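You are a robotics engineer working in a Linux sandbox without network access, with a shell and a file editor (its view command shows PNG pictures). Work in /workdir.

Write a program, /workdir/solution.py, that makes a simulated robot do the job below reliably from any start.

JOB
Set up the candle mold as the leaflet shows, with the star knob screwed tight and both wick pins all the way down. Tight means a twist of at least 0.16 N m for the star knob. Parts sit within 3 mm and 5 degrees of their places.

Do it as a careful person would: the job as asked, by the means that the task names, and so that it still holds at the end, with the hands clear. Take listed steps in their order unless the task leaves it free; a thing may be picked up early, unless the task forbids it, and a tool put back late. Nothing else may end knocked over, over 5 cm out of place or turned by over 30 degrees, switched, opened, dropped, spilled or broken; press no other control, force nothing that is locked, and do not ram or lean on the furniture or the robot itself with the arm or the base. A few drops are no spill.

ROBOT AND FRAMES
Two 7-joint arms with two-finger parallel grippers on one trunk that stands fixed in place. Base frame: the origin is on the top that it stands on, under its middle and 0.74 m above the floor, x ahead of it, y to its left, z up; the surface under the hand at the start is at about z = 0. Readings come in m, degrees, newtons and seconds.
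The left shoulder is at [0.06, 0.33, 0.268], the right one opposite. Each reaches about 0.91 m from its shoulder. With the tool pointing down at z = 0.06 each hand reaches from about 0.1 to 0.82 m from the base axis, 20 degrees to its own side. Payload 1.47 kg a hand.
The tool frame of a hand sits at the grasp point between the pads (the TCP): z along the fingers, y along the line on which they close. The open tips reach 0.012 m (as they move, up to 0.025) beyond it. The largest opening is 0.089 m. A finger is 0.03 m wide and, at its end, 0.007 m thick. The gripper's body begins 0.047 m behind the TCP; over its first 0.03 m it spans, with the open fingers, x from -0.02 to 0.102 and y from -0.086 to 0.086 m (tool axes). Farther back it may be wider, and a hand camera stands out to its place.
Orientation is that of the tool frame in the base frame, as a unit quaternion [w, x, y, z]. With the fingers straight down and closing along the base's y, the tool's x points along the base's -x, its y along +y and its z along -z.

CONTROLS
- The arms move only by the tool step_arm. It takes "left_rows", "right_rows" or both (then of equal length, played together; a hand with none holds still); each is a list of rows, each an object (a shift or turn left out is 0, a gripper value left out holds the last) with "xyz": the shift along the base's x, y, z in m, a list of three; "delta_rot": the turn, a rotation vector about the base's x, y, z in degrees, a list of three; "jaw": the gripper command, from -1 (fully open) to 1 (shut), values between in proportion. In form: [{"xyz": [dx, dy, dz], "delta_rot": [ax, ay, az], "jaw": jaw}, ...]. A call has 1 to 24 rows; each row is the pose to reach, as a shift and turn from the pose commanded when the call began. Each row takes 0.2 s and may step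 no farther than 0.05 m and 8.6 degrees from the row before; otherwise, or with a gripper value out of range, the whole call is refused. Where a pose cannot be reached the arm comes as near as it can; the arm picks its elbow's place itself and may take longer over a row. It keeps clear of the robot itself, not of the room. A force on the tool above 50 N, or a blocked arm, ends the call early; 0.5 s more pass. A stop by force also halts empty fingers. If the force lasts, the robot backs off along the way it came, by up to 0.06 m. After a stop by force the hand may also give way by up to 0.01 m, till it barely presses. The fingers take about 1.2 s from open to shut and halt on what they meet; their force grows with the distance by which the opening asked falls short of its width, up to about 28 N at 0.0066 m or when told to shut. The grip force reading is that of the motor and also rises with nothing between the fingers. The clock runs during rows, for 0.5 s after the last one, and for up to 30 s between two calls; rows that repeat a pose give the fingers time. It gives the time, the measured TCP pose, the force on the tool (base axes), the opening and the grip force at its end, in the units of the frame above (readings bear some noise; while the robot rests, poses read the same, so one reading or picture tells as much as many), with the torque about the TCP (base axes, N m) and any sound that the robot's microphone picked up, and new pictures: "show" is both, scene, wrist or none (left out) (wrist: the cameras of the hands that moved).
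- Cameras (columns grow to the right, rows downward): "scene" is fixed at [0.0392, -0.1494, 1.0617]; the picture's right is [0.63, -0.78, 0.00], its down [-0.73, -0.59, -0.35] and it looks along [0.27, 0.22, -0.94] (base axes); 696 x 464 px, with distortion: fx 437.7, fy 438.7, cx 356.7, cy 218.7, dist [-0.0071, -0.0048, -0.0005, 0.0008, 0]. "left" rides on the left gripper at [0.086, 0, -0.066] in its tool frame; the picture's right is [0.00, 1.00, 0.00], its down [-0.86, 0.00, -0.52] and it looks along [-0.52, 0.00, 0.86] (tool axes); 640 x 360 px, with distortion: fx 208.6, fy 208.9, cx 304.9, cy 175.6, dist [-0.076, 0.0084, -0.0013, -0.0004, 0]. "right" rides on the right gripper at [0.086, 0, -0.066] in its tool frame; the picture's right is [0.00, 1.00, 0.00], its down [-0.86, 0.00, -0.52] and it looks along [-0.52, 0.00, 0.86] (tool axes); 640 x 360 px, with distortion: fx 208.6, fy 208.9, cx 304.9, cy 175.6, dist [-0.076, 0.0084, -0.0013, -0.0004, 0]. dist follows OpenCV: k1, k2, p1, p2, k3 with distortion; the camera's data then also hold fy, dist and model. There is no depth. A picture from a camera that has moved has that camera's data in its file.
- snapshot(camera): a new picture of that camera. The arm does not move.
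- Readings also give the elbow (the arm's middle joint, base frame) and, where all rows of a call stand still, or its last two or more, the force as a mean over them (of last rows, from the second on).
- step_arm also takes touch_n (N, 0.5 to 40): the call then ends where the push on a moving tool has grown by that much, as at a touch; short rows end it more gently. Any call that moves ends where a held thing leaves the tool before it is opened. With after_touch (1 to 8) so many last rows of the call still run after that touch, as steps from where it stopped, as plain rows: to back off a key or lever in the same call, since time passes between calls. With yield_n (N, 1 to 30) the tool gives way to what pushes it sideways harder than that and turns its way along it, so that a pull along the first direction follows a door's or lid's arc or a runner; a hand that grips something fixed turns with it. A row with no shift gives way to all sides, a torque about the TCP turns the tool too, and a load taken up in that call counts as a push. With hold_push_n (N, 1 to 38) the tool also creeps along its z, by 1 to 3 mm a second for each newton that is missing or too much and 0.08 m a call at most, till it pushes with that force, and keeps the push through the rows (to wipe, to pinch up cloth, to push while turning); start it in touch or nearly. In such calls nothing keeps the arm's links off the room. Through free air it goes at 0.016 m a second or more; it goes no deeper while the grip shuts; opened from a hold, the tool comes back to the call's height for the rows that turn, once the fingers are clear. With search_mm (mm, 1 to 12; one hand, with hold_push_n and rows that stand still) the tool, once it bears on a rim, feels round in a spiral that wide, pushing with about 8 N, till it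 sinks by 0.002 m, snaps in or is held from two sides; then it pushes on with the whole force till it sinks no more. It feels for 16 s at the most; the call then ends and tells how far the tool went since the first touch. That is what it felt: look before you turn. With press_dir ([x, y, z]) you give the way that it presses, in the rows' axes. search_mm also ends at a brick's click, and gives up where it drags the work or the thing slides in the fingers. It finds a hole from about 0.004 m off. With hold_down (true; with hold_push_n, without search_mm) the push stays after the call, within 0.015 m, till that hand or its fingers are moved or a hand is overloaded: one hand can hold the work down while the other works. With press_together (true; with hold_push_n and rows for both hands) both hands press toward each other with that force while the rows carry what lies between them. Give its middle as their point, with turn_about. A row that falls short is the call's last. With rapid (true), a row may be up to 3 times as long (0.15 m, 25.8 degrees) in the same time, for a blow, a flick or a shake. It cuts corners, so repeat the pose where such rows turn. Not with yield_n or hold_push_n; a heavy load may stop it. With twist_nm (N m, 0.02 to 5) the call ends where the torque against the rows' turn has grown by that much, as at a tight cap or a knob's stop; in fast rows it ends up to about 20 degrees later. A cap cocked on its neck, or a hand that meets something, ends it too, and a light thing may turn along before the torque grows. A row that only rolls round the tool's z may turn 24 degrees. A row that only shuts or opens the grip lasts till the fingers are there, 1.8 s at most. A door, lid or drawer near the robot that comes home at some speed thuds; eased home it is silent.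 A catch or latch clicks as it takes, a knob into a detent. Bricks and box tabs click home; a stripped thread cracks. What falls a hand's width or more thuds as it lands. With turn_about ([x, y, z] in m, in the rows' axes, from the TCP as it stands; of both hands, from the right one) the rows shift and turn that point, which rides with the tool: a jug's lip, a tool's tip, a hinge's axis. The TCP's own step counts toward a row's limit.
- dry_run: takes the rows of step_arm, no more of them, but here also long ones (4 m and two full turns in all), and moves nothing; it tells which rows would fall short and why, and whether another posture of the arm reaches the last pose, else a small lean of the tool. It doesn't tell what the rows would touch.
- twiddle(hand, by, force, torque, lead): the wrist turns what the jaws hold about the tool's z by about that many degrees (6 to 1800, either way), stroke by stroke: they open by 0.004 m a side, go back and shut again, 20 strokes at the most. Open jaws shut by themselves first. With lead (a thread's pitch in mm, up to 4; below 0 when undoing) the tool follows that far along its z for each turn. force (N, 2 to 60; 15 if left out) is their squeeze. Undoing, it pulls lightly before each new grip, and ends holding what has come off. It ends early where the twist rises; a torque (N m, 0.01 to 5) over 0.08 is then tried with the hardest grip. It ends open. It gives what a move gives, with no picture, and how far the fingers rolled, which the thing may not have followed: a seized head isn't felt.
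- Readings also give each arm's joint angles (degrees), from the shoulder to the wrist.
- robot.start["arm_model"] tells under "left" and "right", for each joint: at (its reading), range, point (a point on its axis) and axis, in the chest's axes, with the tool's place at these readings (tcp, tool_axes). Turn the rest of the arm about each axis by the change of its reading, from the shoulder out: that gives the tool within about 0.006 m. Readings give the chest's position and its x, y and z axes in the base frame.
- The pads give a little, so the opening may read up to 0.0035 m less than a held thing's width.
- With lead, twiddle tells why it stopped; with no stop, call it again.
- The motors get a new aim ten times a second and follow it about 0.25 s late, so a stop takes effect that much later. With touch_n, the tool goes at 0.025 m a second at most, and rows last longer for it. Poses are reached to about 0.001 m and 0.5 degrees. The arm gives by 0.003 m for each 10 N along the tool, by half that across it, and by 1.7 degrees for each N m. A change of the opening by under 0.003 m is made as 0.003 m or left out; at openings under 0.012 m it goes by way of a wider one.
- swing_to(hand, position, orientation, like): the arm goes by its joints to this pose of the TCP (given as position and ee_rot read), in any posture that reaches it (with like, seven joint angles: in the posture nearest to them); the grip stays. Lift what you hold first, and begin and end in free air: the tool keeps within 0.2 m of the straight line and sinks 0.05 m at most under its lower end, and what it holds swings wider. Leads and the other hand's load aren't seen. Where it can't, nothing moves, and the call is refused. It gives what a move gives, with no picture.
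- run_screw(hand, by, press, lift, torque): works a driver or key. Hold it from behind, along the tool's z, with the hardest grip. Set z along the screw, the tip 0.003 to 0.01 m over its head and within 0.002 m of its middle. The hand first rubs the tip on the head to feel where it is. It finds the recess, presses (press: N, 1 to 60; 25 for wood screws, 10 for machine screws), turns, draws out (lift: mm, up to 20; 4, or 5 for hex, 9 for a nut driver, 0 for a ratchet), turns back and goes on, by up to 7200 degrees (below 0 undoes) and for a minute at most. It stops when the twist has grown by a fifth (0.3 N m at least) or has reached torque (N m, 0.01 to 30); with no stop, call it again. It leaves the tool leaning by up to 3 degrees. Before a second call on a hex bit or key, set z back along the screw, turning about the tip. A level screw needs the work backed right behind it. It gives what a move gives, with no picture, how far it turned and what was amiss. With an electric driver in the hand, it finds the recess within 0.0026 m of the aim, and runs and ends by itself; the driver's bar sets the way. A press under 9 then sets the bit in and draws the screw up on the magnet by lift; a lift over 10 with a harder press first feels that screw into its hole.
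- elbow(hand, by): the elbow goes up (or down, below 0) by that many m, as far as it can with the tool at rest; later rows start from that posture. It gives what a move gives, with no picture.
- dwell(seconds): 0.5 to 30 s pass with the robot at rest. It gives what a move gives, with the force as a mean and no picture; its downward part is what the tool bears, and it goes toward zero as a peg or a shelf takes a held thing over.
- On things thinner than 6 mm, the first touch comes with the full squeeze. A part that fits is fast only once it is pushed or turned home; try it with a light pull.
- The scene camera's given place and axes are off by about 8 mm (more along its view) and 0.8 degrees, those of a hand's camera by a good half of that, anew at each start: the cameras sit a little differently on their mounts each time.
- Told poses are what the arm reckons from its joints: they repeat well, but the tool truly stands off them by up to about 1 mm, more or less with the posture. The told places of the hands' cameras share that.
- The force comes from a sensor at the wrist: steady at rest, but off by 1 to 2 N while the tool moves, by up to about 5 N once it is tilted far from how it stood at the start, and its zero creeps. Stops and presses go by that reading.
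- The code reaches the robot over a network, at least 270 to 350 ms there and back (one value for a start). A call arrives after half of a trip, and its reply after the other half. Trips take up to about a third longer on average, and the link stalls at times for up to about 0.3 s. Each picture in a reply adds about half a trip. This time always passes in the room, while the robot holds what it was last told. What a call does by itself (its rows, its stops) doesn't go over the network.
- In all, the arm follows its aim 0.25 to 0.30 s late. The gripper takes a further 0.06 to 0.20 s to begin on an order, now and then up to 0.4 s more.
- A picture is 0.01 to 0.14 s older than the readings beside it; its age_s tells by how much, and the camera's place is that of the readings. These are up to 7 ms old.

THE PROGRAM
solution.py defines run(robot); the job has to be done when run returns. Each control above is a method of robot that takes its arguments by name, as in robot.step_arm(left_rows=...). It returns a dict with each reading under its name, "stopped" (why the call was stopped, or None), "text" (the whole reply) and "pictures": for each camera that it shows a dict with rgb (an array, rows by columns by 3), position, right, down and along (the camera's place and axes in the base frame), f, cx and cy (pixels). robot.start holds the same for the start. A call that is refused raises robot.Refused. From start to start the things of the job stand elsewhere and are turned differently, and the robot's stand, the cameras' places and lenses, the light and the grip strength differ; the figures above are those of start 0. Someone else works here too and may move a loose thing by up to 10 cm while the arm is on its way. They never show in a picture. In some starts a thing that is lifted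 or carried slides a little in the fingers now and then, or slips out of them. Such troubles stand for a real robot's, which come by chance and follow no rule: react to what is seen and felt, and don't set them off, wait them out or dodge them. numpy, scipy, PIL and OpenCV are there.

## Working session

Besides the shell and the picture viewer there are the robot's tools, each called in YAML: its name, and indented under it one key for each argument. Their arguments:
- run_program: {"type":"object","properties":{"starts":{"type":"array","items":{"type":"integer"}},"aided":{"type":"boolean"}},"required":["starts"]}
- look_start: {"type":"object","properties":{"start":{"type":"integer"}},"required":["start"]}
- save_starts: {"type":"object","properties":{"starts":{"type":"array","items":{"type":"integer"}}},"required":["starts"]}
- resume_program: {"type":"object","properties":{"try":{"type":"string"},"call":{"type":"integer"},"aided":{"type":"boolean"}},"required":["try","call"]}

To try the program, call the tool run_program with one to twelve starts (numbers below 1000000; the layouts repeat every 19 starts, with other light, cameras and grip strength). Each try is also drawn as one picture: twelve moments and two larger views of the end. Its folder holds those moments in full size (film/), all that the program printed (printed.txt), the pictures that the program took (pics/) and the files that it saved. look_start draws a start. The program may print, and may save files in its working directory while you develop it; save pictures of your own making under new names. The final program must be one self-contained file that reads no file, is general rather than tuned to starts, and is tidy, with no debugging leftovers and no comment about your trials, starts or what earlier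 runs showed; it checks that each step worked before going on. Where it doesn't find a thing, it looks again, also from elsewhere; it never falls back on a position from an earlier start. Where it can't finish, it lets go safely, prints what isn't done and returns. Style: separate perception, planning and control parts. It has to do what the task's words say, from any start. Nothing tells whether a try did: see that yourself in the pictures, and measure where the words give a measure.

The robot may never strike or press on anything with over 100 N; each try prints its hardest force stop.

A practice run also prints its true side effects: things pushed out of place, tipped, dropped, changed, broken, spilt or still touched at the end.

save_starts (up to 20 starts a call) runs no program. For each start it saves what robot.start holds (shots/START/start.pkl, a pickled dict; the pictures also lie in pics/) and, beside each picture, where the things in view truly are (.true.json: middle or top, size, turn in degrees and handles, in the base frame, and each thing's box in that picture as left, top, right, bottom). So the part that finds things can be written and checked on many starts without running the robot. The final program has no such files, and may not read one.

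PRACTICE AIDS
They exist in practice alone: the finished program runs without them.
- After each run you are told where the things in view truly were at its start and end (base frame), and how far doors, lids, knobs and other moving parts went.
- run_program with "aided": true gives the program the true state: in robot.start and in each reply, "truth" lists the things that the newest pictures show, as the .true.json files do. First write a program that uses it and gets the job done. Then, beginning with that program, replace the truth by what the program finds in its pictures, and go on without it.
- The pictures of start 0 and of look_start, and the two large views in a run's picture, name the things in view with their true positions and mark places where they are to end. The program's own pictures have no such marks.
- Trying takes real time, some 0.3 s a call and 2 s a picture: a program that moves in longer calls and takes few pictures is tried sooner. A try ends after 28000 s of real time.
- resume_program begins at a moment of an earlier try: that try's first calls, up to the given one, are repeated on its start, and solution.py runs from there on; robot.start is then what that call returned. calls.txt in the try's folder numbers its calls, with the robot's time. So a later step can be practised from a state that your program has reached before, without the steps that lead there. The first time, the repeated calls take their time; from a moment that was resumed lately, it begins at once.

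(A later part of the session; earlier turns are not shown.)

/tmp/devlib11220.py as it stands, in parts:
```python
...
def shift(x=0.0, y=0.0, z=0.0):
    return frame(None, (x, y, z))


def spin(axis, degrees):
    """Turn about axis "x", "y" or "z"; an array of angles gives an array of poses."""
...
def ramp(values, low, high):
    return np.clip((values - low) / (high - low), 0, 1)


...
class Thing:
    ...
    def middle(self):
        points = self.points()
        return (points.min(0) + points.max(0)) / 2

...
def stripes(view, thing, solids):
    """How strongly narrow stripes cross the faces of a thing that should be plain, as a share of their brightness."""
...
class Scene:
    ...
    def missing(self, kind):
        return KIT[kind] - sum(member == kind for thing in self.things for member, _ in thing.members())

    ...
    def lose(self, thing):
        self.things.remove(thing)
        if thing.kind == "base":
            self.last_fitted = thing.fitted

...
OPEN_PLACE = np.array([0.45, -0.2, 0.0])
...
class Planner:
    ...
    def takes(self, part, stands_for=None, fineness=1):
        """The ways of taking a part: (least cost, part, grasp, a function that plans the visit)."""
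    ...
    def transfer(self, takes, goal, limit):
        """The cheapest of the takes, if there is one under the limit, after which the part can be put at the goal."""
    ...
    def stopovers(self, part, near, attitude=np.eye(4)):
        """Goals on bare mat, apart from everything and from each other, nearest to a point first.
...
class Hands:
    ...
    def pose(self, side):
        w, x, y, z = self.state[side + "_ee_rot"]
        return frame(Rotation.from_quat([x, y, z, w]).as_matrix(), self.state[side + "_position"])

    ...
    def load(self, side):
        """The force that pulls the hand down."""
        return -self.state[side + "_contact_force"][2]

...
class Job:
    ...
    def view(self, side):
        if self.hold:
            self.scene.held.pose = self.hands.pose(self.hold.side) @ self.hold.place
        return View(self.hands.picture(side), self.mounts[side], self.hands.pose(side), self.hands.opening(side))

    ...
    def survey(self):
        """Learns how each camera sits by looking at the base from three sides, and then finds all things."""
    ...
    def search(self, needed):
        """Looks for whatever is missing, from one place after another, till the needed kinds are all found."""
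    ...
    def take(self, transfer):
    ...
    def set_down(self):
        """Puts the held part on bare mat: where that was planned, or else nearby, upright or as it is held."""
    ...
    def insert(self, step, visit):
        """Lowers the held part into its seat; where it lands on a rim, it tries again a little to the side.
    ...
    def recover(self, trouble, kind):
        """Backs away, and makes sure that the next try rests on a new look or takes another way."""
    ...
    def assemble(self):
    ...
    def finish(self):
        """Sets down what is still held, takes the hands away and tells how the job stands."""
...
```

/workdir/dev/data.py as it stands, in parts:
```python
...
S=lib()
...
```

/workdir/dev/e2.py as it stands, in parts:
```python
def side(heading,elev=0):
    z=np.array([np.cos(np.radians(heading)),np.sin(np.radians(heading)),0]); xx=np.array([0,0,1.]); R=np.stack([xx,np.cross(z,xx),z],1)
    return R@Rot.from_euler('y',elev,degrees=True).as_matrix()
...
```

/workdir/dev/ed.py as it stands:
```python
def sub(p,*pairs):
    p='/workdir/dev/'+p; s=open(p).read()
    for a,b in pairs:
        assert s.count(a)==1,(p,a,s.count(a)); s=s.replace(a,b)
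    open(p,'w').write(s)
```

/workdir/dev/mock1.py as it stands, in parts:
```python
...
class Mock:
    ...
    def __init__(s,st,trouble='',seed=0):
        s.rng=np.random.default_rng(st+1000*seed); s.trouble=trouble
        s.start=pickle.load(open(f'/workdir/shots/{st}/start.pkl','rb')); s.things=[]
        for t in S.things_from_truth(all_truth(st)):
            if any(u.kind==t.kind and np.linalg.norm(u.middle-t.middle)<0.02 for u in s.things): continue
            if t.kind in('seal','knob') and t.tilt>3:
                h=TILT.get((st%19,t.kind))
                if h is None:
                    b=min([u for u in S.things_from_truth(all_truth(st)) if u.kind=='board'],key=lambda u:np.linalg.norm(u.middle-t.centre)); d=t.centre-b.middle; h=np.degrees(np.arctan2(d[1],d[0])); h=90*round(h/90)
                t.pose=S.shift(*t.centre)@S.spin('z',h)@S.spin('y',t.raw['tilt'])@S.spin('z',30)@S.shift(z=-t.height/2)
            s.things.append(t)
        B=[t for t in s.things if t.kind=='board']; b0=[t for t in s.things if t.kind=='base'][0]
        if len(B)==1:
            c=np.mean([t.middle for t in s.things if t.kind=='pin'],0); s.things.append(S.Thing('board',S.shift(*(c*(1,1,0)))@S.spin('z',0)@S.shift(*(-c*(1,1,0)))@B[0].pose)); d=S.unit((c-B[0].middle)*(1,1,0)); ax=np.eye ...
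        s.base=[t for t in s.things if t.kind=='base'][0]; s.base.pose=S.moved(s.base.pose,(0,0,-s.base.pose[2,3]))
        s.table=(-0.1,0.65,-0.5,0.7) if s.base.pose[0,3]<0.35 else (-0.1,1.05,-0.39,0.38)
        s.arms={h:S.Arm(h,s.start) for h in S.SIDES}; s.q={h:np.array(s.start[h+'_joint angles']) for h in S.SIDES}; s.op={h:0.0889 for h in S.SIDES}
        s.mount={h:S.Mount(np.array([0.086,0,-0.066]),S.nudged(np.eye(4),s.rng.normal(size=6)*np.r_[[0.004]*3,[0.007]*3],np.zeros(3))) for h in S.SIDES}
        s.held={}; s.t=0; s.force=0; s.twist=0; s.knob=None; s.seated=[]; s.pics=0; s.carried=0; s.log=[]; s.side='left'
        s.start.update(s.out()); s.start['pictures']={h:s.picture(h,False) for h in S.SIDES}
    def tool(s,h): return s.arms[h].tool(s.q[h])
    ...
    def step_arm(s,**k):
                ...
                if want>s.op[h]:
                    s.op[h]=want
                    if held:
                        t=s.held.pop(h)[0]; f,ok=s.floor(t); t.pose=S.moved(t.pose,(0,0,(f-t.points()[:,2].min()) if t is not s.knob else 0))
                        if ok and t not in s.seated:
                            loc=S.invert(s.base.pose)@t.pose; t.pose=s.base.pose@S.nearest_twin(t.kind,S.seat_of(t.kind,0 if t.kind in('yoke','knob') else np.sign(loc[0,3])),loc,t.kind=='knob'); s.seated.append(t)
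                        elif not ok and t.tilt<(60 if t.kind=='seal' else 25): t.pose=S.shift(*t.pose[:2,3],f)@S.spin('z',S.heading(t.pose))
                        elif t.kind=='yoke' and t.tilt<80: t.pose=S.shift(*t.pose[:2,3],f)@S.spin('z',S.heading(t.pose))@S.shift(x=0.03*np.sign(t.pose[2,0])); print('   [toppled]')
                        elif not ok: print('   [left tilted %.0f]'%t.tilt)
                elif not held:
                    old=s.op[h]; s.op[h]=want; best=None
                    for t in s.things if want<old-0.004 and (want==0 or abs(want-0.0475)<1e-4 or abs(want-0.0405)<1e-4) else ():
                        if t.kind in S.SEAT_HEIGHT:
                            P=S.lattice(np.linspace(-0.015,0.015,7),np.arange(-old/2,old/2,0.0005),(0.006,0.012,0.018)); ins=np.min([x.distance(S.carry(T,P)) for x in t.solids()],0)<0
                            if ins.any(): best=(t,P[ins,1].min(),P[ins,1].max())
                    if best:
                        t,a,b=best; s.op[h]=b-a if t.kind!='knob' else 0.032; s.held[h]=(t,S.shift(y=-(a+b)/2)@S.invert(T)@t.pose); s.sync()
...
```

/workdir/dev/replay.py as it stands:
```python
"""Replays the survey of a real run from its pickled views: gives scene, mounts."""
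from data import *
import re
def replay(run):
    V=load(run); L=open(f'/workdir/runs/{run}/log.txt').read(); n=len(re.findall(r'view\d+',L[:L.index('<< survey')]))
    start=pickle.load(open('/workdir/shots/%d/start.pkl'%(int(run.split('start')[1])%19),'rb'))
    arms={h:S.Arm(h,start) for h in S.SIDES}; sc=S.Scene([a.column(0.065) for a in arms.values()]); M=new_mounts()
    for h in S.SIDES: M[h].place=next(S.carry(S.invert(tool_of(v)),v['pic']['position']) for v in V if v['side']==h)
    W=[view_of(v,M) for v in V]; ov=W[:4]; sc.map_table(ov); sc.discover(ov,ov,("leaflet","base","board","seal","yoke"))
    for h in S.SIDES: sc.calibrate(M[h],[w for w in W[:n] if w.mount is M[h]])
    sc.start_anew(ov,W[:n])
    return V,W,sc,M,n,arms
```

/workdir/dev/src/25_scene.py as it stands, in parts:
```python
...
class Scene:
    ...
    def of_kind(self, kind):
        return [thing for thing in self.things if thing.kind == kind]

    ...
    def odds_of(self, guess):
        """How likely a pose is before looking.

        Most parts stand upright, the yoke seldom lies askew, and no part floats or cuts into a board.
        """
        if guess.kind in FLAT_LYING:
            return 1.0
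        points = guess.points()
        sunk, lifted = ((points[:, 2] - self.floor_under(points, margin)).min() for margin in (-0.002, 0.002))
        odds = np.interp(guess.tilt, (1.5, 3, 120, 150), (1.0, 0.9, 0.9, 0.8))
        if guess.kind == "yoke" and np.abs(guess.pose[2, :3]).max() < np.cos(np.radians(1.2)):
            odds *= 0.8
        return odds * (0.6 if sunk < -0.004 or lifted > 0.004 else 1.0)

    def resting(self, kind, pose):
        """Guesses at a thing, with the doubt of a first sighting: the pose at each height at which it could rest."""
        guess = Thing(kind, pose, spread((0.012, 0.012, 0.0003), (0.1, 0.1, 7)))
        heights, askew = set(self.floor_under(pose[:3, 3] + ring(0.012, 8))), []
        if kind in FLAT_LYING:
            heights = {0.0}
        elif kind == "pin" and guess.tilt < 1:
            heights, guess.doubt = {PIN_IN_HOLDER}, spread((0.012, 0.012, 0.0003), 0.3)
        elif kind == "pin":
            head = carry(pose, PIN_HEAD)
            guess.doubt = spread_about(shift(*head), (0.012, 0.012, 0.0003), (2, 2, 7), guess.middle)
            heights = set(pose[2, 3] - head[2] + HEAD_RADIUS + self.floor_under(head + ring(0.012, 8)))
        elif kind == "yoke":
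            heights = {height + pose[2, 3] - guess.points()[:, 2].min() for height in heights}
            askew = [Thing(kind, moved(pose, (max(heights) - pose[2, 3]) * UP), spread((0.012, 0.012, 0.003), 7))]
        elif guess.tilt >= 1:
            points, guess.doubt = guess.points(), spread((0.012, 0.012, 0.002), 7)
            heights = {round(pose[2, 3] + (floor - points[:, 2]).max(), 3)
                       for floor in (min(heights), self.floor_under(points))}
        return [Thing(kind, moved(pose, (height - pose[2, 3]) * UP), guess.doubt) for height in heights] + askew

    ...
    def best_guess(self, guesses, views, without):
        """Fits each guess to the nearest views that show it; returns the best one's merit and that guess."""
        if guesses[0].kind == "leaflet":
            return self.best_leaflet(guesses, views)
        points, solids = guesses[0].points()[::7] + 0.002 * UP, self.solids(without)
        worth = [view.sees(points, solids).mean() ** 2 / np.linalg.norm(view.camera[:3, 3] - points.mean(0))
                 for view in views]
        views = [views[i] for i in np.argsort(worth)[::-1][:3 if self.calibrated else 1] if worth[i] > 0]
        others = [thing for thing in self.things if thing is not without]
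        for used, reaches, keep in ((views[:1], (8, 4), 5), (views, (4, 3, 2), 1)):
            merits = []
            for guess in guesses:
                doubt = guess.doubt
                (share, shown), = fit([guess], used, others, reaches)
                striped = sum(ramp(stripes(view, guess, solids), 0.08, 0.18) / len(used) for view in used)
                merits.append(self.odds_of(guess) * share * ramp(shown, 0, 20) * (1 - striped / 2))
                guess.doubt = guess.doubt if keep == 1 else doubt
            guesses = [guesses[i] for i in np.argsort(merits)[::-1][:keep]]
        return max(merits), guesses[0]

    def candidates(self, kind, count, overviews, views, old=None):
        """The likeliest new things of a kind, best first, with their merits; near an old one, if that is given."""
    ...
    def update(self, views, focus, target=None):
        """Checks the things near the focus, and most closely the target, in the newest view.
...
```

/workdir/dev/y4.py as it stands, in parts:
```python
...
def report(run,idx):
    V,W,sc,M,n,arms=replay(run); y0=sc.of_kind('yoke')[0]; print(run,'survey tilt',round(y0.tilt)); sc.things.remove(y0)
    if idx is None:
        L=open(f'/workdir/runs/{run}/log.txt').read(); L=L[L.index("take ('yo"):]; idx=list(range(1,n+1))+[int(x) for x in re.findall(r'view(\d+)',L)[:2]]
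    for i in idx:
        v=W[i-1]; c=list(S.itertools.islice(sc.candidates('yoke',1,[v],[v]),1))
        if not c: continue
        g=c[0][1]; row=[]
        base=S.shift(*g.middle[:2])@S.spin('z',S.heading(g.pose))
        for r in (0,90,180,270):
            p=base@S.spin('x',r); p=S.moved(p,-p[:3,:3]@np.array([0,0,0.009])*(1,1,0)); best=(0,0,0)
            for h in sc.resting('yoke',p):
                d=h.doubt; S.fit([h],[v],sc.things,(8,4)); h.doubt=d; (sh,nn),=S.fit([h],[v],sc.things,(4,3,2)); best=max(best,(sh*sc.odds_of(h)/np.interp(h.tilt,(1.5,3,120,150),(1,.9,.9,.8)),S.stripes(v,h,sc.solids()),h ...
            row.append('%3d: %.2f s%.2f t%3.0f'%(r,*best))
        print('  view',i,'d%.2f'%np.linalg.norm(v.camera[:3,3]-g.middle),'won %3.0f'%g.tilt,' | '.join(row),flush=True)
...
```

```bash
cd /workdir/dev; export OMP_NUM_THREADS=1; cat > /tmp/e.py <<'EOF'
import sys; sys.path.insert(0,'/workdir/dev')
from ed import sub
sub('src/25_scene.py',
('''        if guess.kind == "yoke" and np.abs(guess.pose[2, :3]).max() < np.cos(np.radians(1.2)):
            odds *= 0.8
''','''        if guess.kind == "yoke":
            rise = np.abs(guess.pose[2, :3])
            odds *= (0.8 if rise.max() < np.cos(np.radians(1.2)) else 1.0) * (0.5 if rise[0] > 0.9 else 1.0)
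'''),
('the yoke seldom lies askew, and','the yoke is seldom askew or on its end, and'),
('''        others = [thing for thing in self.things if thing is not without]
        for used''','''        others, striped = [thing for thing in self.things if thing is not without], {}
        for used'''),
('''                striped = sum(ramp(stripes(view, guess, solids), 0.08, 0.18) / len(used) for view in used)
                merits.append(self.odds_of(guess) * share * ramp(shown, 0, 20) * (1 - striped / 2))
''','''                if guess not in striped:
                    striped[guess] = sum(ramp(stripes(view, guess, solids), 0.08, 0.18) for view in used)
                merits.append(self.odds_of(guess) * share * ramp(shown, 0, 20) * (1 - striped[guess] / 2))
'''))
EOF
python3 /tmp/e.py; awk 'length>120' src/*.py; cat > y6.py <<'EOF'
from replay import *
import re
for run in sys.argv[1:]:
    run,_,idx=run.partition(':')
    V,W,sc,M,n,arms=replay(run); y=sc.of_kind('yoke')[0]; out=[f'{run} survey {y.tilt:.0f} {y.middle.round(3)} |']
    if idx:
        sc.things.remove(y)
        for i in idx.split(','):
            v=W[int(i)-1]; c=next(sc.candidates('yoke',1,[v],[v]),None); out.append(f'{i}:{c[1].tilt:.0f}({c[0]:.2f})' if c else f'{i}:-')
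    else:
        L=open(f'/workdir/runs/{run}/log.txt').read()
        if "take ('yo" in L:
            a,b=[int(x) for x in re.findall(r'view(\d+)',L[L.index("take ('yo"):])[:2]]
            for vs in ([W[a-1]],[W[a-1],W[b-1]]): g=sc.update(vs,y.middle,y); out.append(f'gap {g*1000:.1f} tilt {y.tilt:.1f} {y.middle.round(4)}')
    print(*out,flush=True)
EOF
(timeout 570 python3 y6.py 024_start76:40,41,42,45,46,47,50,51,52,53,54,55,56 024_start7{6,5,4,3,2,1,0} 021_start5{2,3,4,5,6} > /tmp/ya.txt 2>&1 & timeout 570 python3 y6.py 024_start6{4,5,6,7,8} 021_start5{7,8,9} 021_start6{0,1,2,3} > /tmp/yb.txt 2>&1; wait); cat /tmp/ya.txt /tmp/yb.txt
```

```text
024_start76 survey 0 [0.332 0.325 0.018] | 40:90(0.64) 41:90(0.44) 42:- 45:180(0.69) 46:180(0.75) 47:180(0.68) 50:180(0.62) 51:180(0.77) 52:180(0.62) 53:179(0.58) 54:180(0.62) 55:0(0.26) 56:180(0.67)
024_start76 survey 0 [0.332 0.325 0.018] | gap 1.2 tilt 0.0 [0.3323 0.3251 0.0179] gap 0.3 tilt 0.0 [0.3321 0.3251 0.018 ]
024_start75 survey 0 [0.332 0.325 0.018] | gap 1.8 tilt 0.8 [0.3317 0.3252 0.0186] gap 1.1 tilt 0.5 [0.3317 0.3253 0.0181]
024_start74 survey 0 [0.276 0.031 0.018] | gap 3.4 tilt 0.5 [0.273  0.0319 0.0167] gap 2.3 tilt 0.3 [0.2745 0.0318 0.0181]
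024_start73 survey 0 [ 0.725 -0.032  0.018] | gap 1.6 tilt 0.0 [ 0.7258 -0.0325  0.018 ] gap 1.7 tilt 0.7 [ 0.7267 -0.0333  0.0187]
024_start72 survey 0 [0.332 0.324 0.018] | gap 1.1 tilt 0.0 [0.3324 0.325  0.0179] gap 1.3 tilt 0.1 [0.3327 0.3252 0.0192]
024_start71 survey 0 [0.332 0.324 0.018] | gap 188.3 tilt 0.9 [0.3319 0.325  0.0174] gap 0.9 tilt 0.1 [0.3321 0.325  0.0178]
024_start70 survey 0 [0.275 0.032 0.018] | gap 3.4 tilt 0.8 [0.2738 0.0318 0.0159] gap 3.0 tilt 0.0 [0.2751 0.0324 0.0174]
021_start52 survey 0 [0.332 0.324 0.018] | gap 1.7 tilt 0.7 [0.332  0.3244 0.0173] gap 1.6 tilt 0.0 [0.3324 0.3254 0.0177]
021_start53 survey 0 [0.332 0.323 0.018] | gap 1.2 tilt 0.0 [0.3312 0.3242 0.0179] gap 0.8 tilt 0.1 [0.3314 0.3246 0.0174]
021_start54 survey 0 [ 0.724 -0.031  0.018] | gap 1.3 tilt 0.0 [ 0.7247 -0.0315  0.0181] gap 0.4 tilt 0.0 [ 0.7249 -0.0317  0.0181]
021_start55 survey 0 [0.275 0.032 0.018] | gap 0.6 tilt 0.0 [0.2748 0.0315 0.0179] gap 0.8 tilt 0.0 [0.2753 0.032  0.0175]
021_start56 survey 0 [0.332 0.325 0.018] | gap 0.9 tilt 0.2 [0.3328 0.3253 0.0184] gap 0.4 tilt 0.7 [0.3326 0.3254 0.0182]
024_start64 survey 1 [0.332 0.326 0.017] | gap 2.4 tilt 0.9 [0.3325 0.3244 0.0181] gap 0.7 tilt 0.8 [0.3328 0.3238 0.0178]
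024_start65 survey 0 [0.331 0.325 0.018] | gap 1.0 tilt 0.0 [0.3318 0.3259 0.0178] gap 0.6 tilt 0.0 [0.3322 0.3256 0.0178]
024_start66 survey 0 [0.275 0.032 0.018] | gap 1.5 tilt 0.0 [0.2738 0.0326 0.0176] gap 2.6 tilt 0.0 [0.2754 0.032  0.0174]
024_start67 survey 1 [0.333 0.324 0.018] | gap 1.6 tilt 0.0 [0.3329 0.3245 0.018 ] gap 0.5 tilt 0.0 [0.3332 0.3248 0.0177]
024_start68 survey 0 [0.276 0.033 0.018] | gap 3.5 tilt 0.9 [0.2743 0.0326 0.0157] gap 3.0 tilt 0.0 [0.275  0.0325 0.0177]
021_start57 survey 0 [0.332 0.325 0.018] | gap 1.5 tilt 1.0 [0.3316 0.326  0.0175] gap 1.4 tilt 1.0 [0.3319 0.3256 0.0181]
021_start58 survey 0 [ 0.724 -0.032  0.018] | gap 2.1 tilt 1.0 [ 0.7253 -0.0324  0.0171] gap 3.7 tilt 0.6 [ 0.7265 -0.0325  0.0199]
021_start59 survey 0 [0.277 0.033 0.018] | gap 2.8 tilt 0.1 [0.2746 0.0325 0.0175] gap 2.0 tilt 0.0 [0.2754 0.0322 0.0171]
021_start60 survey 0 [0.225 0.032 0.018] | gap 1.1 tilt 0.0 [0.2243 0.0322 0.0178] gap 0.3 tilt 0.0 [0.2246 0.0322 0.0176]
021_start61 survey 0 [0.276 0.031 0.018] | gap 2.1 tilt 0.5 [0.2743 0.0319 0.0169] gap 1.7 tilt 0.5 [0.275  0.0322 0.0176]
021_start62 survey 0 [ 0.724 -0.032  0.018] | gap 2.8 tilt 1.3 [ 0.7254 -0.0324  0.0186] gap 2.3 tilt 0.0 [ 0.7256 -0.0324  0.0178]
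021_start63 survey 0 [0.276 0.032 0.018] | gap 2.5 tilt 1.4 [0.2743 0.0316 0.0169] gap 2.0 tilt 0.0 [0.2749 0.0315 0.0182]
```

```bash
cd /workdir/dev; export OMP_NUM_THREADS=1; sed -i 's/np.cos(np.radians(1.2)) else 1.0/np.cos(np.radians(0.25)) else 1.0/; s/spread((0.012, 0.012, 0.003), 7))\]/spread((0.012, 0.012, 0.002), 7))]/' src/25_scene.py; awk 'length>120' src/*.py
(timeout 570 python3 y6.py 024_start76:40,41,42,45,46,47,50,51,52,53,54,55,56 024_start7{6,5,4,3,2,1,0} 021_start5{2,3,4,5,6} > /tmp/ya.txt 2>&1 & timeout 570 python3 y6.py 024_start6{4,5,6,7,8} 021_start5{7,8,9} 021_start6{0,1,2,3} > /tmp/yb.txt 2>&1; wait); cat /tmp/ya.txt /tmp/yb.txt
```

```text
024_start76 survey 0 [0.332 0.325 0.018] | 40:90(0.64) 41:90(0.44) 42:- 45:180(0.69) 46:180(0.75) 47:180(0.68) 50:180(0.62) 51:180(0.77) 52:180(0.62) 53:180(0.58) 54:180(0.62) 55:0(0.26) 56:180(0.67)
024_start76 survey 0 [0.332 0.325 0.018] | gap 1.2 tilt 0.0 [0.3323 0.3251 0.0179] gap 0.3 tilt 0.0 [0.3321 0.3251 0.018 ]
024_start75 survey 0 [0.332 0.325 0.018] | gap 0.8 tilt 0.1 [0.3317 0.3251 0.0182] gap 0.3 tilt 0.1 [0.3317 0.3253 0.0182]
024_start74 survey 0 [0.276 0.031 0.018] | gap 2.4 tilt 0.0 [0.2733 0.0319 0.0179] gap 1.8 tilt 0.1 [0.2745 0.0318 0.0182]
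024_start73 survey 0 [ 0.725 -0.032  0.018] | gap 1.6 tilt 0.0 [ 0.7258 -0.0325  0.018 ] gap 1.2 tilt 0.0 [ 0.7267 -0.0332  0.0184]
024_start72 survey 0 [0.332 0.324 0.018] | gap 1.1 tilt 0.0 [0.3324 0.325  0.0179] gap 1.3 tilt 0.1 [0.3327 0.3252 0.0192]
024_start71 survey 0 [0.332 0.324 0.018] | gap 188.3 tilt 0.0 [0.3318 0.325  0.0178] gap 0.4 tilt 0.0 [0.3321 0.325  0.0179]
024_start70 survey 0 [0.275 0.032 0.018] | gap 0.8 tilt 0.0 [0.2743 0.0318 0.0177] gap 1.8 tilt 0.1 [0.2744 0.0324 0.0167]
021_start52 survey 0 [0.332 0.324 0.018] | gap 1.2 tilt 0.0 [0.332  0.3243 0.0179] gap 1.1 tilt 0.1 [0.3324 0.3252 0.0175]
021_start53 survey 0 [0.332 0.323 0.018] | gap 1.2 tilt 0.0 [0.3312 0.3242 0.0179] gap 0.8 tilt 0.1 [0.3314 0.3246 0.0174]
021_start54 survey 0 [ 0.724 -0.031  0.018] | gap 1.3 tilt 0.0 [ 0.7247 -0.0315  0.0181] gap 0.4 tilt 0.0 [ 0.7249 -0.0317  0.0181]
021_start55 survey 0 [0.275 0.032 0.018] | gap 0.6 tilt 0.0 [0.2748 0.0315 0.0179] gap 0.8 tilt 0.0 [0.2753 0.032  0.0175]
021_start56 survey 0 [0.332 0.325 0.018] | gap 0.9 tilt 0.0 [0.3328 0.3253 0.0182] gap 0.4 tilt 0.0 [0.3326 0.3254 0.0182]
024_start64 survey 0 [0.332 0.325 0.018] | gap 2.0 tilt 0.0 [0.3325 0.3244 0.0179] gap 0.7 tilt 0.0 [0.3327 0.3237 0.0178]
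024_start65 survey 0 [0.331 0.325 0.018] | gap 1.0 tilt 0.0 [0.3318 0.3259 0.0178] gap 0.6 tilt 0.0 [0.3322 0.3256 0.0178]
024_start66 survey 0 [0.275 0.032 0.018] | gap 1.5 tilt 0.0 [0.2738 0.0326 0.0176] gap 2.6 tilt 0.0 [0.2754 0.032  0.0174]
024_start67 survey 0 [0.333 0.324 0.018] | gap 1.6 tilt 0.0 [0.3329 0.3245 0.018 ] gap 0.5 tilt 0.0 [0.3332 0.3247 0.0177]
024_start68 survey 0 [0.276 0.033 0.018] | gap 1.4 tilt 0.0 [0.2751 0.0326 0.0177] gap 1.2 tilt 0.0 [0.275  0.0325 0.0177]
021_start57 survey 0 [0.332 0.325 0.018] | gap 1.5 tilt 0.0 [0.3315 0.326  0.0178] gap 0.7 tilt 0.0 [0.332  0.3256 0.018 ]
021_start58 survey 0 [ 0.724 -0.032  0.018] | gap 1.1 tilt 0.0 [ 0.7254 -0.0325  0.018 ] gap 1.7 tilt 0.0 [ 0.7264 -0.0325  0.0193]
021_start59 survey 0 [0.277 0.033 0.018] | gap 2.8 tilt 0.1 [0.2746 0.0325 0.0175] gap 2.0 tilt 0.0 [0.2754 0.0322 0.0171]
021_start60 survey 0 [0.225 0.032 0.018] | gap 1.1 tilt 0.0 [0.2243 0.0322 0.0178] gap 0.3 tilt 0.0 [0.2246 0.0322 0.0176]
021_start61 survey 0 [0.276 0.031 0.018] | gap 1.3 tilt 0.0 [0.2746 0.0319 0.0177] gap 1.7 tilt 0.0 [0.2751 0.0322 0.0177]
021_start62 survey 0 [ 0.724 -0.032  0.018] | gap 1.9 tilt 0.0 [ 0.7255 -0.0324  0.018 ] gap 0.3 tilt 0.0 [ 0.7256 -0.0324  0.0178]
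021_start63 survey 0 [0.276 0.032 0.018] | gap 1.2 tilt 0.0 [0.2746 0.0317 0.0179] gap 1.1 tilt 0.1 [0.2749 0.0315 0.0183]
```

```bash
cd /workdir/dev; export OMP_NUM_THREADS=1; cat plan1.py; (timeout 570 python3 mock1.py 7:yoke.drop90 2:yoke.drop180 5:yoke.drop90 > /tmp/m_a.txt 2>&1 &  timeout 570 python3 mock1.py 0:yoke.drop180 3:yoke.drop270 1:yoke.drop180 > /tmp/m_b.txt 2>&1; wait); tail -n 40 /tmp/m_a.txt /tmp/m_b.txt
```

```text
"""planning-only test: plan1.py layout[:variant] ...   variant: rN random layout N; kind=attitude drop"""
import sys,time,numpy as np
from mock1 import Mock,S
def scatter(m,t,rng,att,near=None):
    for _ in range(500):
        R=S.spin('z',rng.uniform(0,360))@(S.spin('x',att) if t.kind=='yoke' else S.spin('y',att)@S.spin('z',30))
        c=(near if near is not None else t.middle)*(1,1,0); d=rng.normal(size=3)*(0.06,0.06,0); u=S.Thing(t.kind,R); u.pose=S.moved(R,c+d-u.middle*(1,1,0)-(0,0,u.points()[:,2].min()))
        P=np.vstack([x.surface() for x in u.solids()])
        for b in m.things:
            if b.kind=='board' and b.solids()[0].distance(P*(1,1,0)+(0,0,0.004)).max()<0: u.pose[2,3]+=0.0091; P[:,2]+=0.0091
        if all(x.distance(P).min()>(0 if o.kind=='board' else 0.012) for o in m.things if o is not t for x in o.solids()) and m.table[2]+0.07<u.middle[1]<m.table[3]-0.07 and 0.15<u.middle[0]<min(0.85,m.table[1]-0.07): t.pose=u.pose; return
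STAT=[]
def run(arg):
    st,_,var=arg.partition(':'); m=Mock(int(st)); t0=time.process_time(); out=[]; first=[]
    if var.startswith('r'):
        rng=np.random.default_rng(int(var[1:])*100+int(st)); b=max([t for t in m.things if t.kind=='board'],key=lambda b:-min(np.linalg.norm(b.middle-k.middle) for k in m.things if k.kind=='knob'))
        for k,atts in (('seal',[0]),('tube',[0,0,90]),('knob',[0,0,0,54,90])):
            t=min([t for t in m.things if t.kind==k],key=lambda t:np.linalg.norm(t.middle-b.middle)); scatter(m,t,rng,rng.choice(atts),b.middle)
    elif var:
        k,_,att=var.partition('='); att,_,seed=att.partition('/'); rng=np.random.default_rng(int(seed or 0)*100+int(st)); t=[t for t in m.things if t.kind==k][-1]; scatter(m,t,rng,float(att),(t.middle+m.base.middle)/2); first=[k]
    sc=S.Scene([a.column(0.065) for a in m.arms.values()]); sc.things=m.things; x0,x1,y0,y1=m.table
    sc.bare_spots=S.lattice(np.arange(0.14,x1-0.04,0.02),np.arange(y0+0.04,y1-0.04,0.02),(0,))
    P=S.Planner(m.arms,sc,m.q.get); m.q.update(P.rest)
    def swing(h,q,load=None):
        r=S.Route(P.space(h,other_joints=m.q[S.OTHER[h]]),m.q[h],q,0.06,load,[]).find()
        if r is None: out.append('NOWAY')
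        elif load is not None:
            Q=np.vstack([np.linspace(a,b,12) for a,b in zip([m.q[h]]+r,r)]); X=m.arms[h].tool(Q)[:,:3,3]; up=X[:,2].max()-max(X[0,2],X[-1,2]); ln=np.linalg.norm(np.diff(X,axis=0),axis=1).sum()
            out[-1]+=f'<{len(r)} {up*100:.0f} {ln*100:.0f} j{np.abs(np.diff(Q,axis=0)).max(1).sum():.0f}>'; STAT.append((up,ln))
        elif len(r)>3: out.append(f'~{len(r)}')
        m.q[h]=q
    for step in S.STEPS:
        quick=first and step[0] not in first
        for k in range(6):
            seat=S.Goal(m.base.pose@S.seat_of(*step),True); t1=time.process_time()
            if quick: part=sc.of_kind(step[0])[0]; break
            try: tr=P.fetch(sc.of_kind(step[0]),seat)
            except S.Trouble: out.append(f'FAIL:{step[0]}[{time.process_time()-t1:.0f}s]'); part=min(sc.of_kind(step[0]),key=lambda t:-t.tilt); print('   ',part.kind,part.middle.round(3),round(part.tilt),round(np.degrees(np.arctan2(part.pose[1,2],part.pose[0,2])))); break
            h=tr.take.side; part=tr.part; dt=time.process_time()-t1
            out.append(f'{step[0][:2]}:{h[0]}{tr.grasp.pitch}({tr.cost:.0f})'+'*'*(not tr.goal.on_mold)+(f'[{dt:.0f}s]' if dt>6 else ''))
            if np.abs(m.q[S.OTHER[h]]-P.rest[S.OTHER[h]]).max()>1: swing(S.OTHER[h],P.rest[S.OTHER[h]])
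            swing(h,tr.take.joints); m.q[h]=m.arms[h].follow(m.q[h],tr.take.way_in[1:]+tr.take.way_out)[-1] if m.arms[h].follow(m.q[h],tr.take.way_in[1:]+tr.take.way_out) is not None else m.q[h]
            sc.held=part; put=P.put(h,part,tr.grasp,tr.goal,m.q[h])
            if put is None: out.append('NOPUT'); sc.held=None; break
            swing(h,put.joints,S.Thing(part.kind,S.invert(tr.grasp.pose))); sc.held=None
            part.pose=put.way_in[-1]@S.invert(tr.grasp.pose); part.pose[2,3]-=part.points()[:,2].min(); q=m.arms[h].follow(m.q[h],put.way_in[1:]+put.way_out); m.q[h]=m.q[h] if q is None else q[-1]
            if tr.goal.on_mold: break
            out[-1]+=f'{part.tilt:.0f}g{put.gap}' if part.tilt>2 else ''
            if part.kind in('yoke','seal') and part.tilt<(80 if part.kind=='yoke' else 68): part.pose=S.shift(*part.pose[:2,3])@S.spin('z',S.heading(part.pose))
        else: out.append('LOOP')
        sc.things.remove(part); m.base.fitted.append(S.Thing(step[0],S.seat_of(*step)))
    print(arg,' '.join(out),f'cpu {time.process_time()-t0:.0f}',flush=True)
for a in sys.argv[1:]: run(a)
print('loaded',len(STAT),'mean rise/len',np.mean(STAT,0).round(3),'high',sum(u>0.1 for u,_ in STAT))
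==> /tmp/m_a.txt <==
== 7:yoke.drop90
   !! collision move left -12.9 mm at t=85
   [dropped at [0.3  0.15 0.  ] ]
At the yoke: the right arm was stopped on its way: the thing left the hand.
At the yoke: no way was found to take the yoke.
At the yoke: no way was found to take the yoke.
At the yoke: no way was found to take the yoke.
At the yoke: no way was found to take the yoke.
Not done: a yoke is not fitted, a knob is not fitted, a pin is not fitted, a pin is not fitted, the knob is not tight.
   se:r10(5) se:l30(8) tu:l0(2) tu:r10(1) yo:r0(3) | se0.4 se0.8 tu0.3 tu0.3 | seated 4 sim 212 pics 41 cpu 175
== 2:yoke.drop180
   [dropped at [ 0.43 -0.2   0.  ] ]
At the yoke: the right arm was stopped on its way: the thing left the hand.
   [left tilted 90]
The mold is set up.
   se:l0(2) se:l10(3) tu:l0(0) tu:r10(1) yo:r0(2) yo:r150(14)* yo:r30(5) kn:l20(5)* kn:l0(1) pi:r0(1) pi:l0(1) | se0.3 se0.4 tu0.3 tu0.2 yo0.1 kn0.3 pi0.8 pi0.6 | seated 8 sim 550 pics 72 cpu 68
== 5:yoke.drop90
   [dropped at [ 0.63 -0.04  0.  ] ]
At the yoke: the right arm was stopped on its way: the thing left the hand.
   [left tilted 90]
The mold is set up.
   se:r0(2) se:l10(2) tu:l0(1) tu:l20(1) yo:r10(4) yo:r150(15)* yo:r45(7) kn:l0(1) pi:l0(1) pi:l0(1) | se0.5 se0.5 tu0.2 tu0.4 yo0.1 kn0.1 pi0.5 pi0.6 | seated 8 sim 503 pics 67 cpu 74

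==> /tmp/m_b.txt <==
== 0:yoke.drop180
   [dropped at [0.24 0.04 0.  ] ]
At the yoke: the right arm was stopped on its way: the thing left the hand.
   [left tilted 180]
   [left tilted 90]
The mold is set up.
   se:l0(3) se:r-30(7) tu:r10(1) tu:r60(5) yo:r0(3) yo:r165(13)* yo:r-120(14)* yo:r30(5) kn:r0(6) pi:r0(1) pi:r0(1) | se0.3 se0.3 tu0.3 tu0.1 yo0.2 kn0.0 pi0.6 pi0.6 | seated 8 sim 545 pics 72 cpu 129
== 3:yoke.drop270
   [dropped at [ 0.48 -0.22  0.  ] ]
At the yoke: the right arm was stopped on its way: the thing left the hand.
   [left tilted 90]
The mold is set up.
   se:r0(2) se:l0(2) tu:l0(0) tu:r-45(6) yo:r0(2) yo:r-30(12)* yo:r-20(5) kn:l0(1) pi:l0(1) pi:l0(1) | se0.5 se0.5 tu0.2 tu0.2 yo0.2 kn0.2 pi0.5 pi0.6 | seated 8 sim 505 pics 67 cpu 72
== 1:yoke.drop180
   [dropped at [0.6  0.18 0.  ] ]
At the yoke: the right arm was stopped on its way: the thing left the hand.
   !! fell short right 227.52092872217622
At the yoke: the right hand did not arrive: it fell short.
   [left tilted 90]
The mold is set up.
   se:r0(2) se:l10(3) tu:l0(1) tu:l20(1) yo:r10(4) yo:r150(18)* yo:r30(5) kn:l0(1) pi:l0(1) pi:l0(1) | se0.3 se0.4 tu0.3 tu0.3 yo0.1 kn0.0 pi0.6 pi0.6 | seated 8 sim 518 pics 68 cpu 61
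```

```bash
cd /workdir/dev; export OMP_NUM_THREADS=1; python3 - <<'EOF'
import pickle
T={100:'yoke90',102:'yoke90',104:'yoke90',101:'yoke180',103:'yoke180',111:'yoke180',105:'seal180',106:'seal180',110:'seal180',108:'knob180',109:'knob180',112:'pin'}
D={}
for s,t in T.items():
    st=pickle.load(open(f'/workdir/shots/{s}/start.pkl','rb')); D[round(float(st['pictures']['left']['f']),1),round(float(st['pictures']['left']['cx']),1)]=t
assert len(D)==12
open('x_prepare.py','w').write('''

# ---- development only: lays one part down overturned before the job begins
TASKS = %r
def lay(job, kind, attitude):
    for attempt in range(5):
        try:
            if not job.hold:
                if job.scene.missing(kind): job.search((kind,))
                parts = job.scene.of_kind(kind); part = min(parts, key=lambda p: np.linalg.norm(p.middle - OPEN_PLACE)); takes = job.planner.takes(part)
                t = next(filter(None, (job.planner.transfer(takes, replace(stop, free_turn=180), 40) for stop in itertools.islice(job.planner.stopovers(part, OPEN_PLACE, attitude), 10))), None)
                if t is None: print('prepare: no plan'); return
                job.trying = (kind, t.take.side, t.grasp.pitch); job.take(t)
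            job.set_down(); print('prepared', kind, [round(p.tilt) for p in job.scene.of_kind(kind)]); return
        except Trouble as e:
            print('prepare:', e); job.recover(e, kind)
def prepare(job, spy, task=None):
    pic = spy.start['pictures']['left']; task = task or TASKS[round(float(pic['f']), 1), round(float(pic['cx']), 1)]; print('task', task)
    job.survey(); kind = task.rstrip('0123456789')
    for attitude in dict(yoke90=[spin('y', 90), spin('x', 90)], yoke180=[spin('y', 90), spin('x', 180)], seal180=[spin('y', 122)], knob180=[spin('y', 88) @ spin('z', 30), spin('y', 180)], pin=[spin('y', 87)])[task]:
        lay(job, kind, attitude)
    for part in job.scene.of_kind(kind):
        if kind == 'yoke': job.scene.lose(part)
'''%D)
EOF
python3 - <<'EOF'
import sys; sys.path.insert(0,'/workdir/dev')
from ed import sub
sub('mock1.py',("                        elif not ok: print('   [left","                        elif t.kind=='seal' and t.tilt>110: t.pose=S.shift(*t.middle[:2],S.SEAL_TOP)@S.spin('x',180)\n                        elif not ok: print('   [left"))
EOF
cat > m5.py <<'EOF'
from mock1 import *
exec(open('x_prepare.py').read(),S.__dict__)
for a in sys.argv[1:]:
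    st,_,task=a.partition(':'); m=Mock(int(st)); t0=time.time(); print('==',a,flush=True); J=S.Job(m); plans=[]; take=J.take
    def logged(t): plans.append(f'{t.part.kind[:2]}:{t.take.side[0]}{t.grasp.pitch}({t.cost:.0f})'+'*'*(not t.goal.on_mold)); take(t)
    J.take=logged; S.prepare(J,m,task); J.assemble(); J.finish(); print('  ',' '.join(plans),f'| seated {len(m.seated)} sim {m.t:.0f} cpu {time.time()-t0:.0f}',flush=True)
EOF
(timeout 570 python3 m5.py 5:yoke90 11:seal180 13:knob180 6:yoke180 17:pin > /tmp/m_a.txt 2>&1 &  timeout 570 python3 m5.py 7:yoke90 10:seal180 14:knob180 > /tmp/m_b.txt 2>&1; wait); tail -n 60 /tmp/m_a.txt /tmp/m_b.txt
```

```text
==> /tmp/m_a.txt <==
Traceback (most recent call last):
  File "/workdir/dev/m5.py", line 2, in <module>
    exec(open('x_prepare.py').read(),S.__dict__)
         ~~~~^^^^^^^^^^^^^^^^
FileNotFoundError: [Errno 2] No such file or directory: 'x_prepare.py'

==> /tmp/m_b.txt <==
Traceback (most recent call last):
  File "/workdir/dev/m5.py", line 2, in <module>
    exec(open('x_prepare.py').read(),S.__dict__)
         ~~~~^^^^^^^^^^^^^^^^
FileNotFoundError: [Errno 2] No such file or directory: 'x_prepare.py'Traceback (most recent call last):
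  File "<stdin>", line 6, in <module>
AssertionError
```

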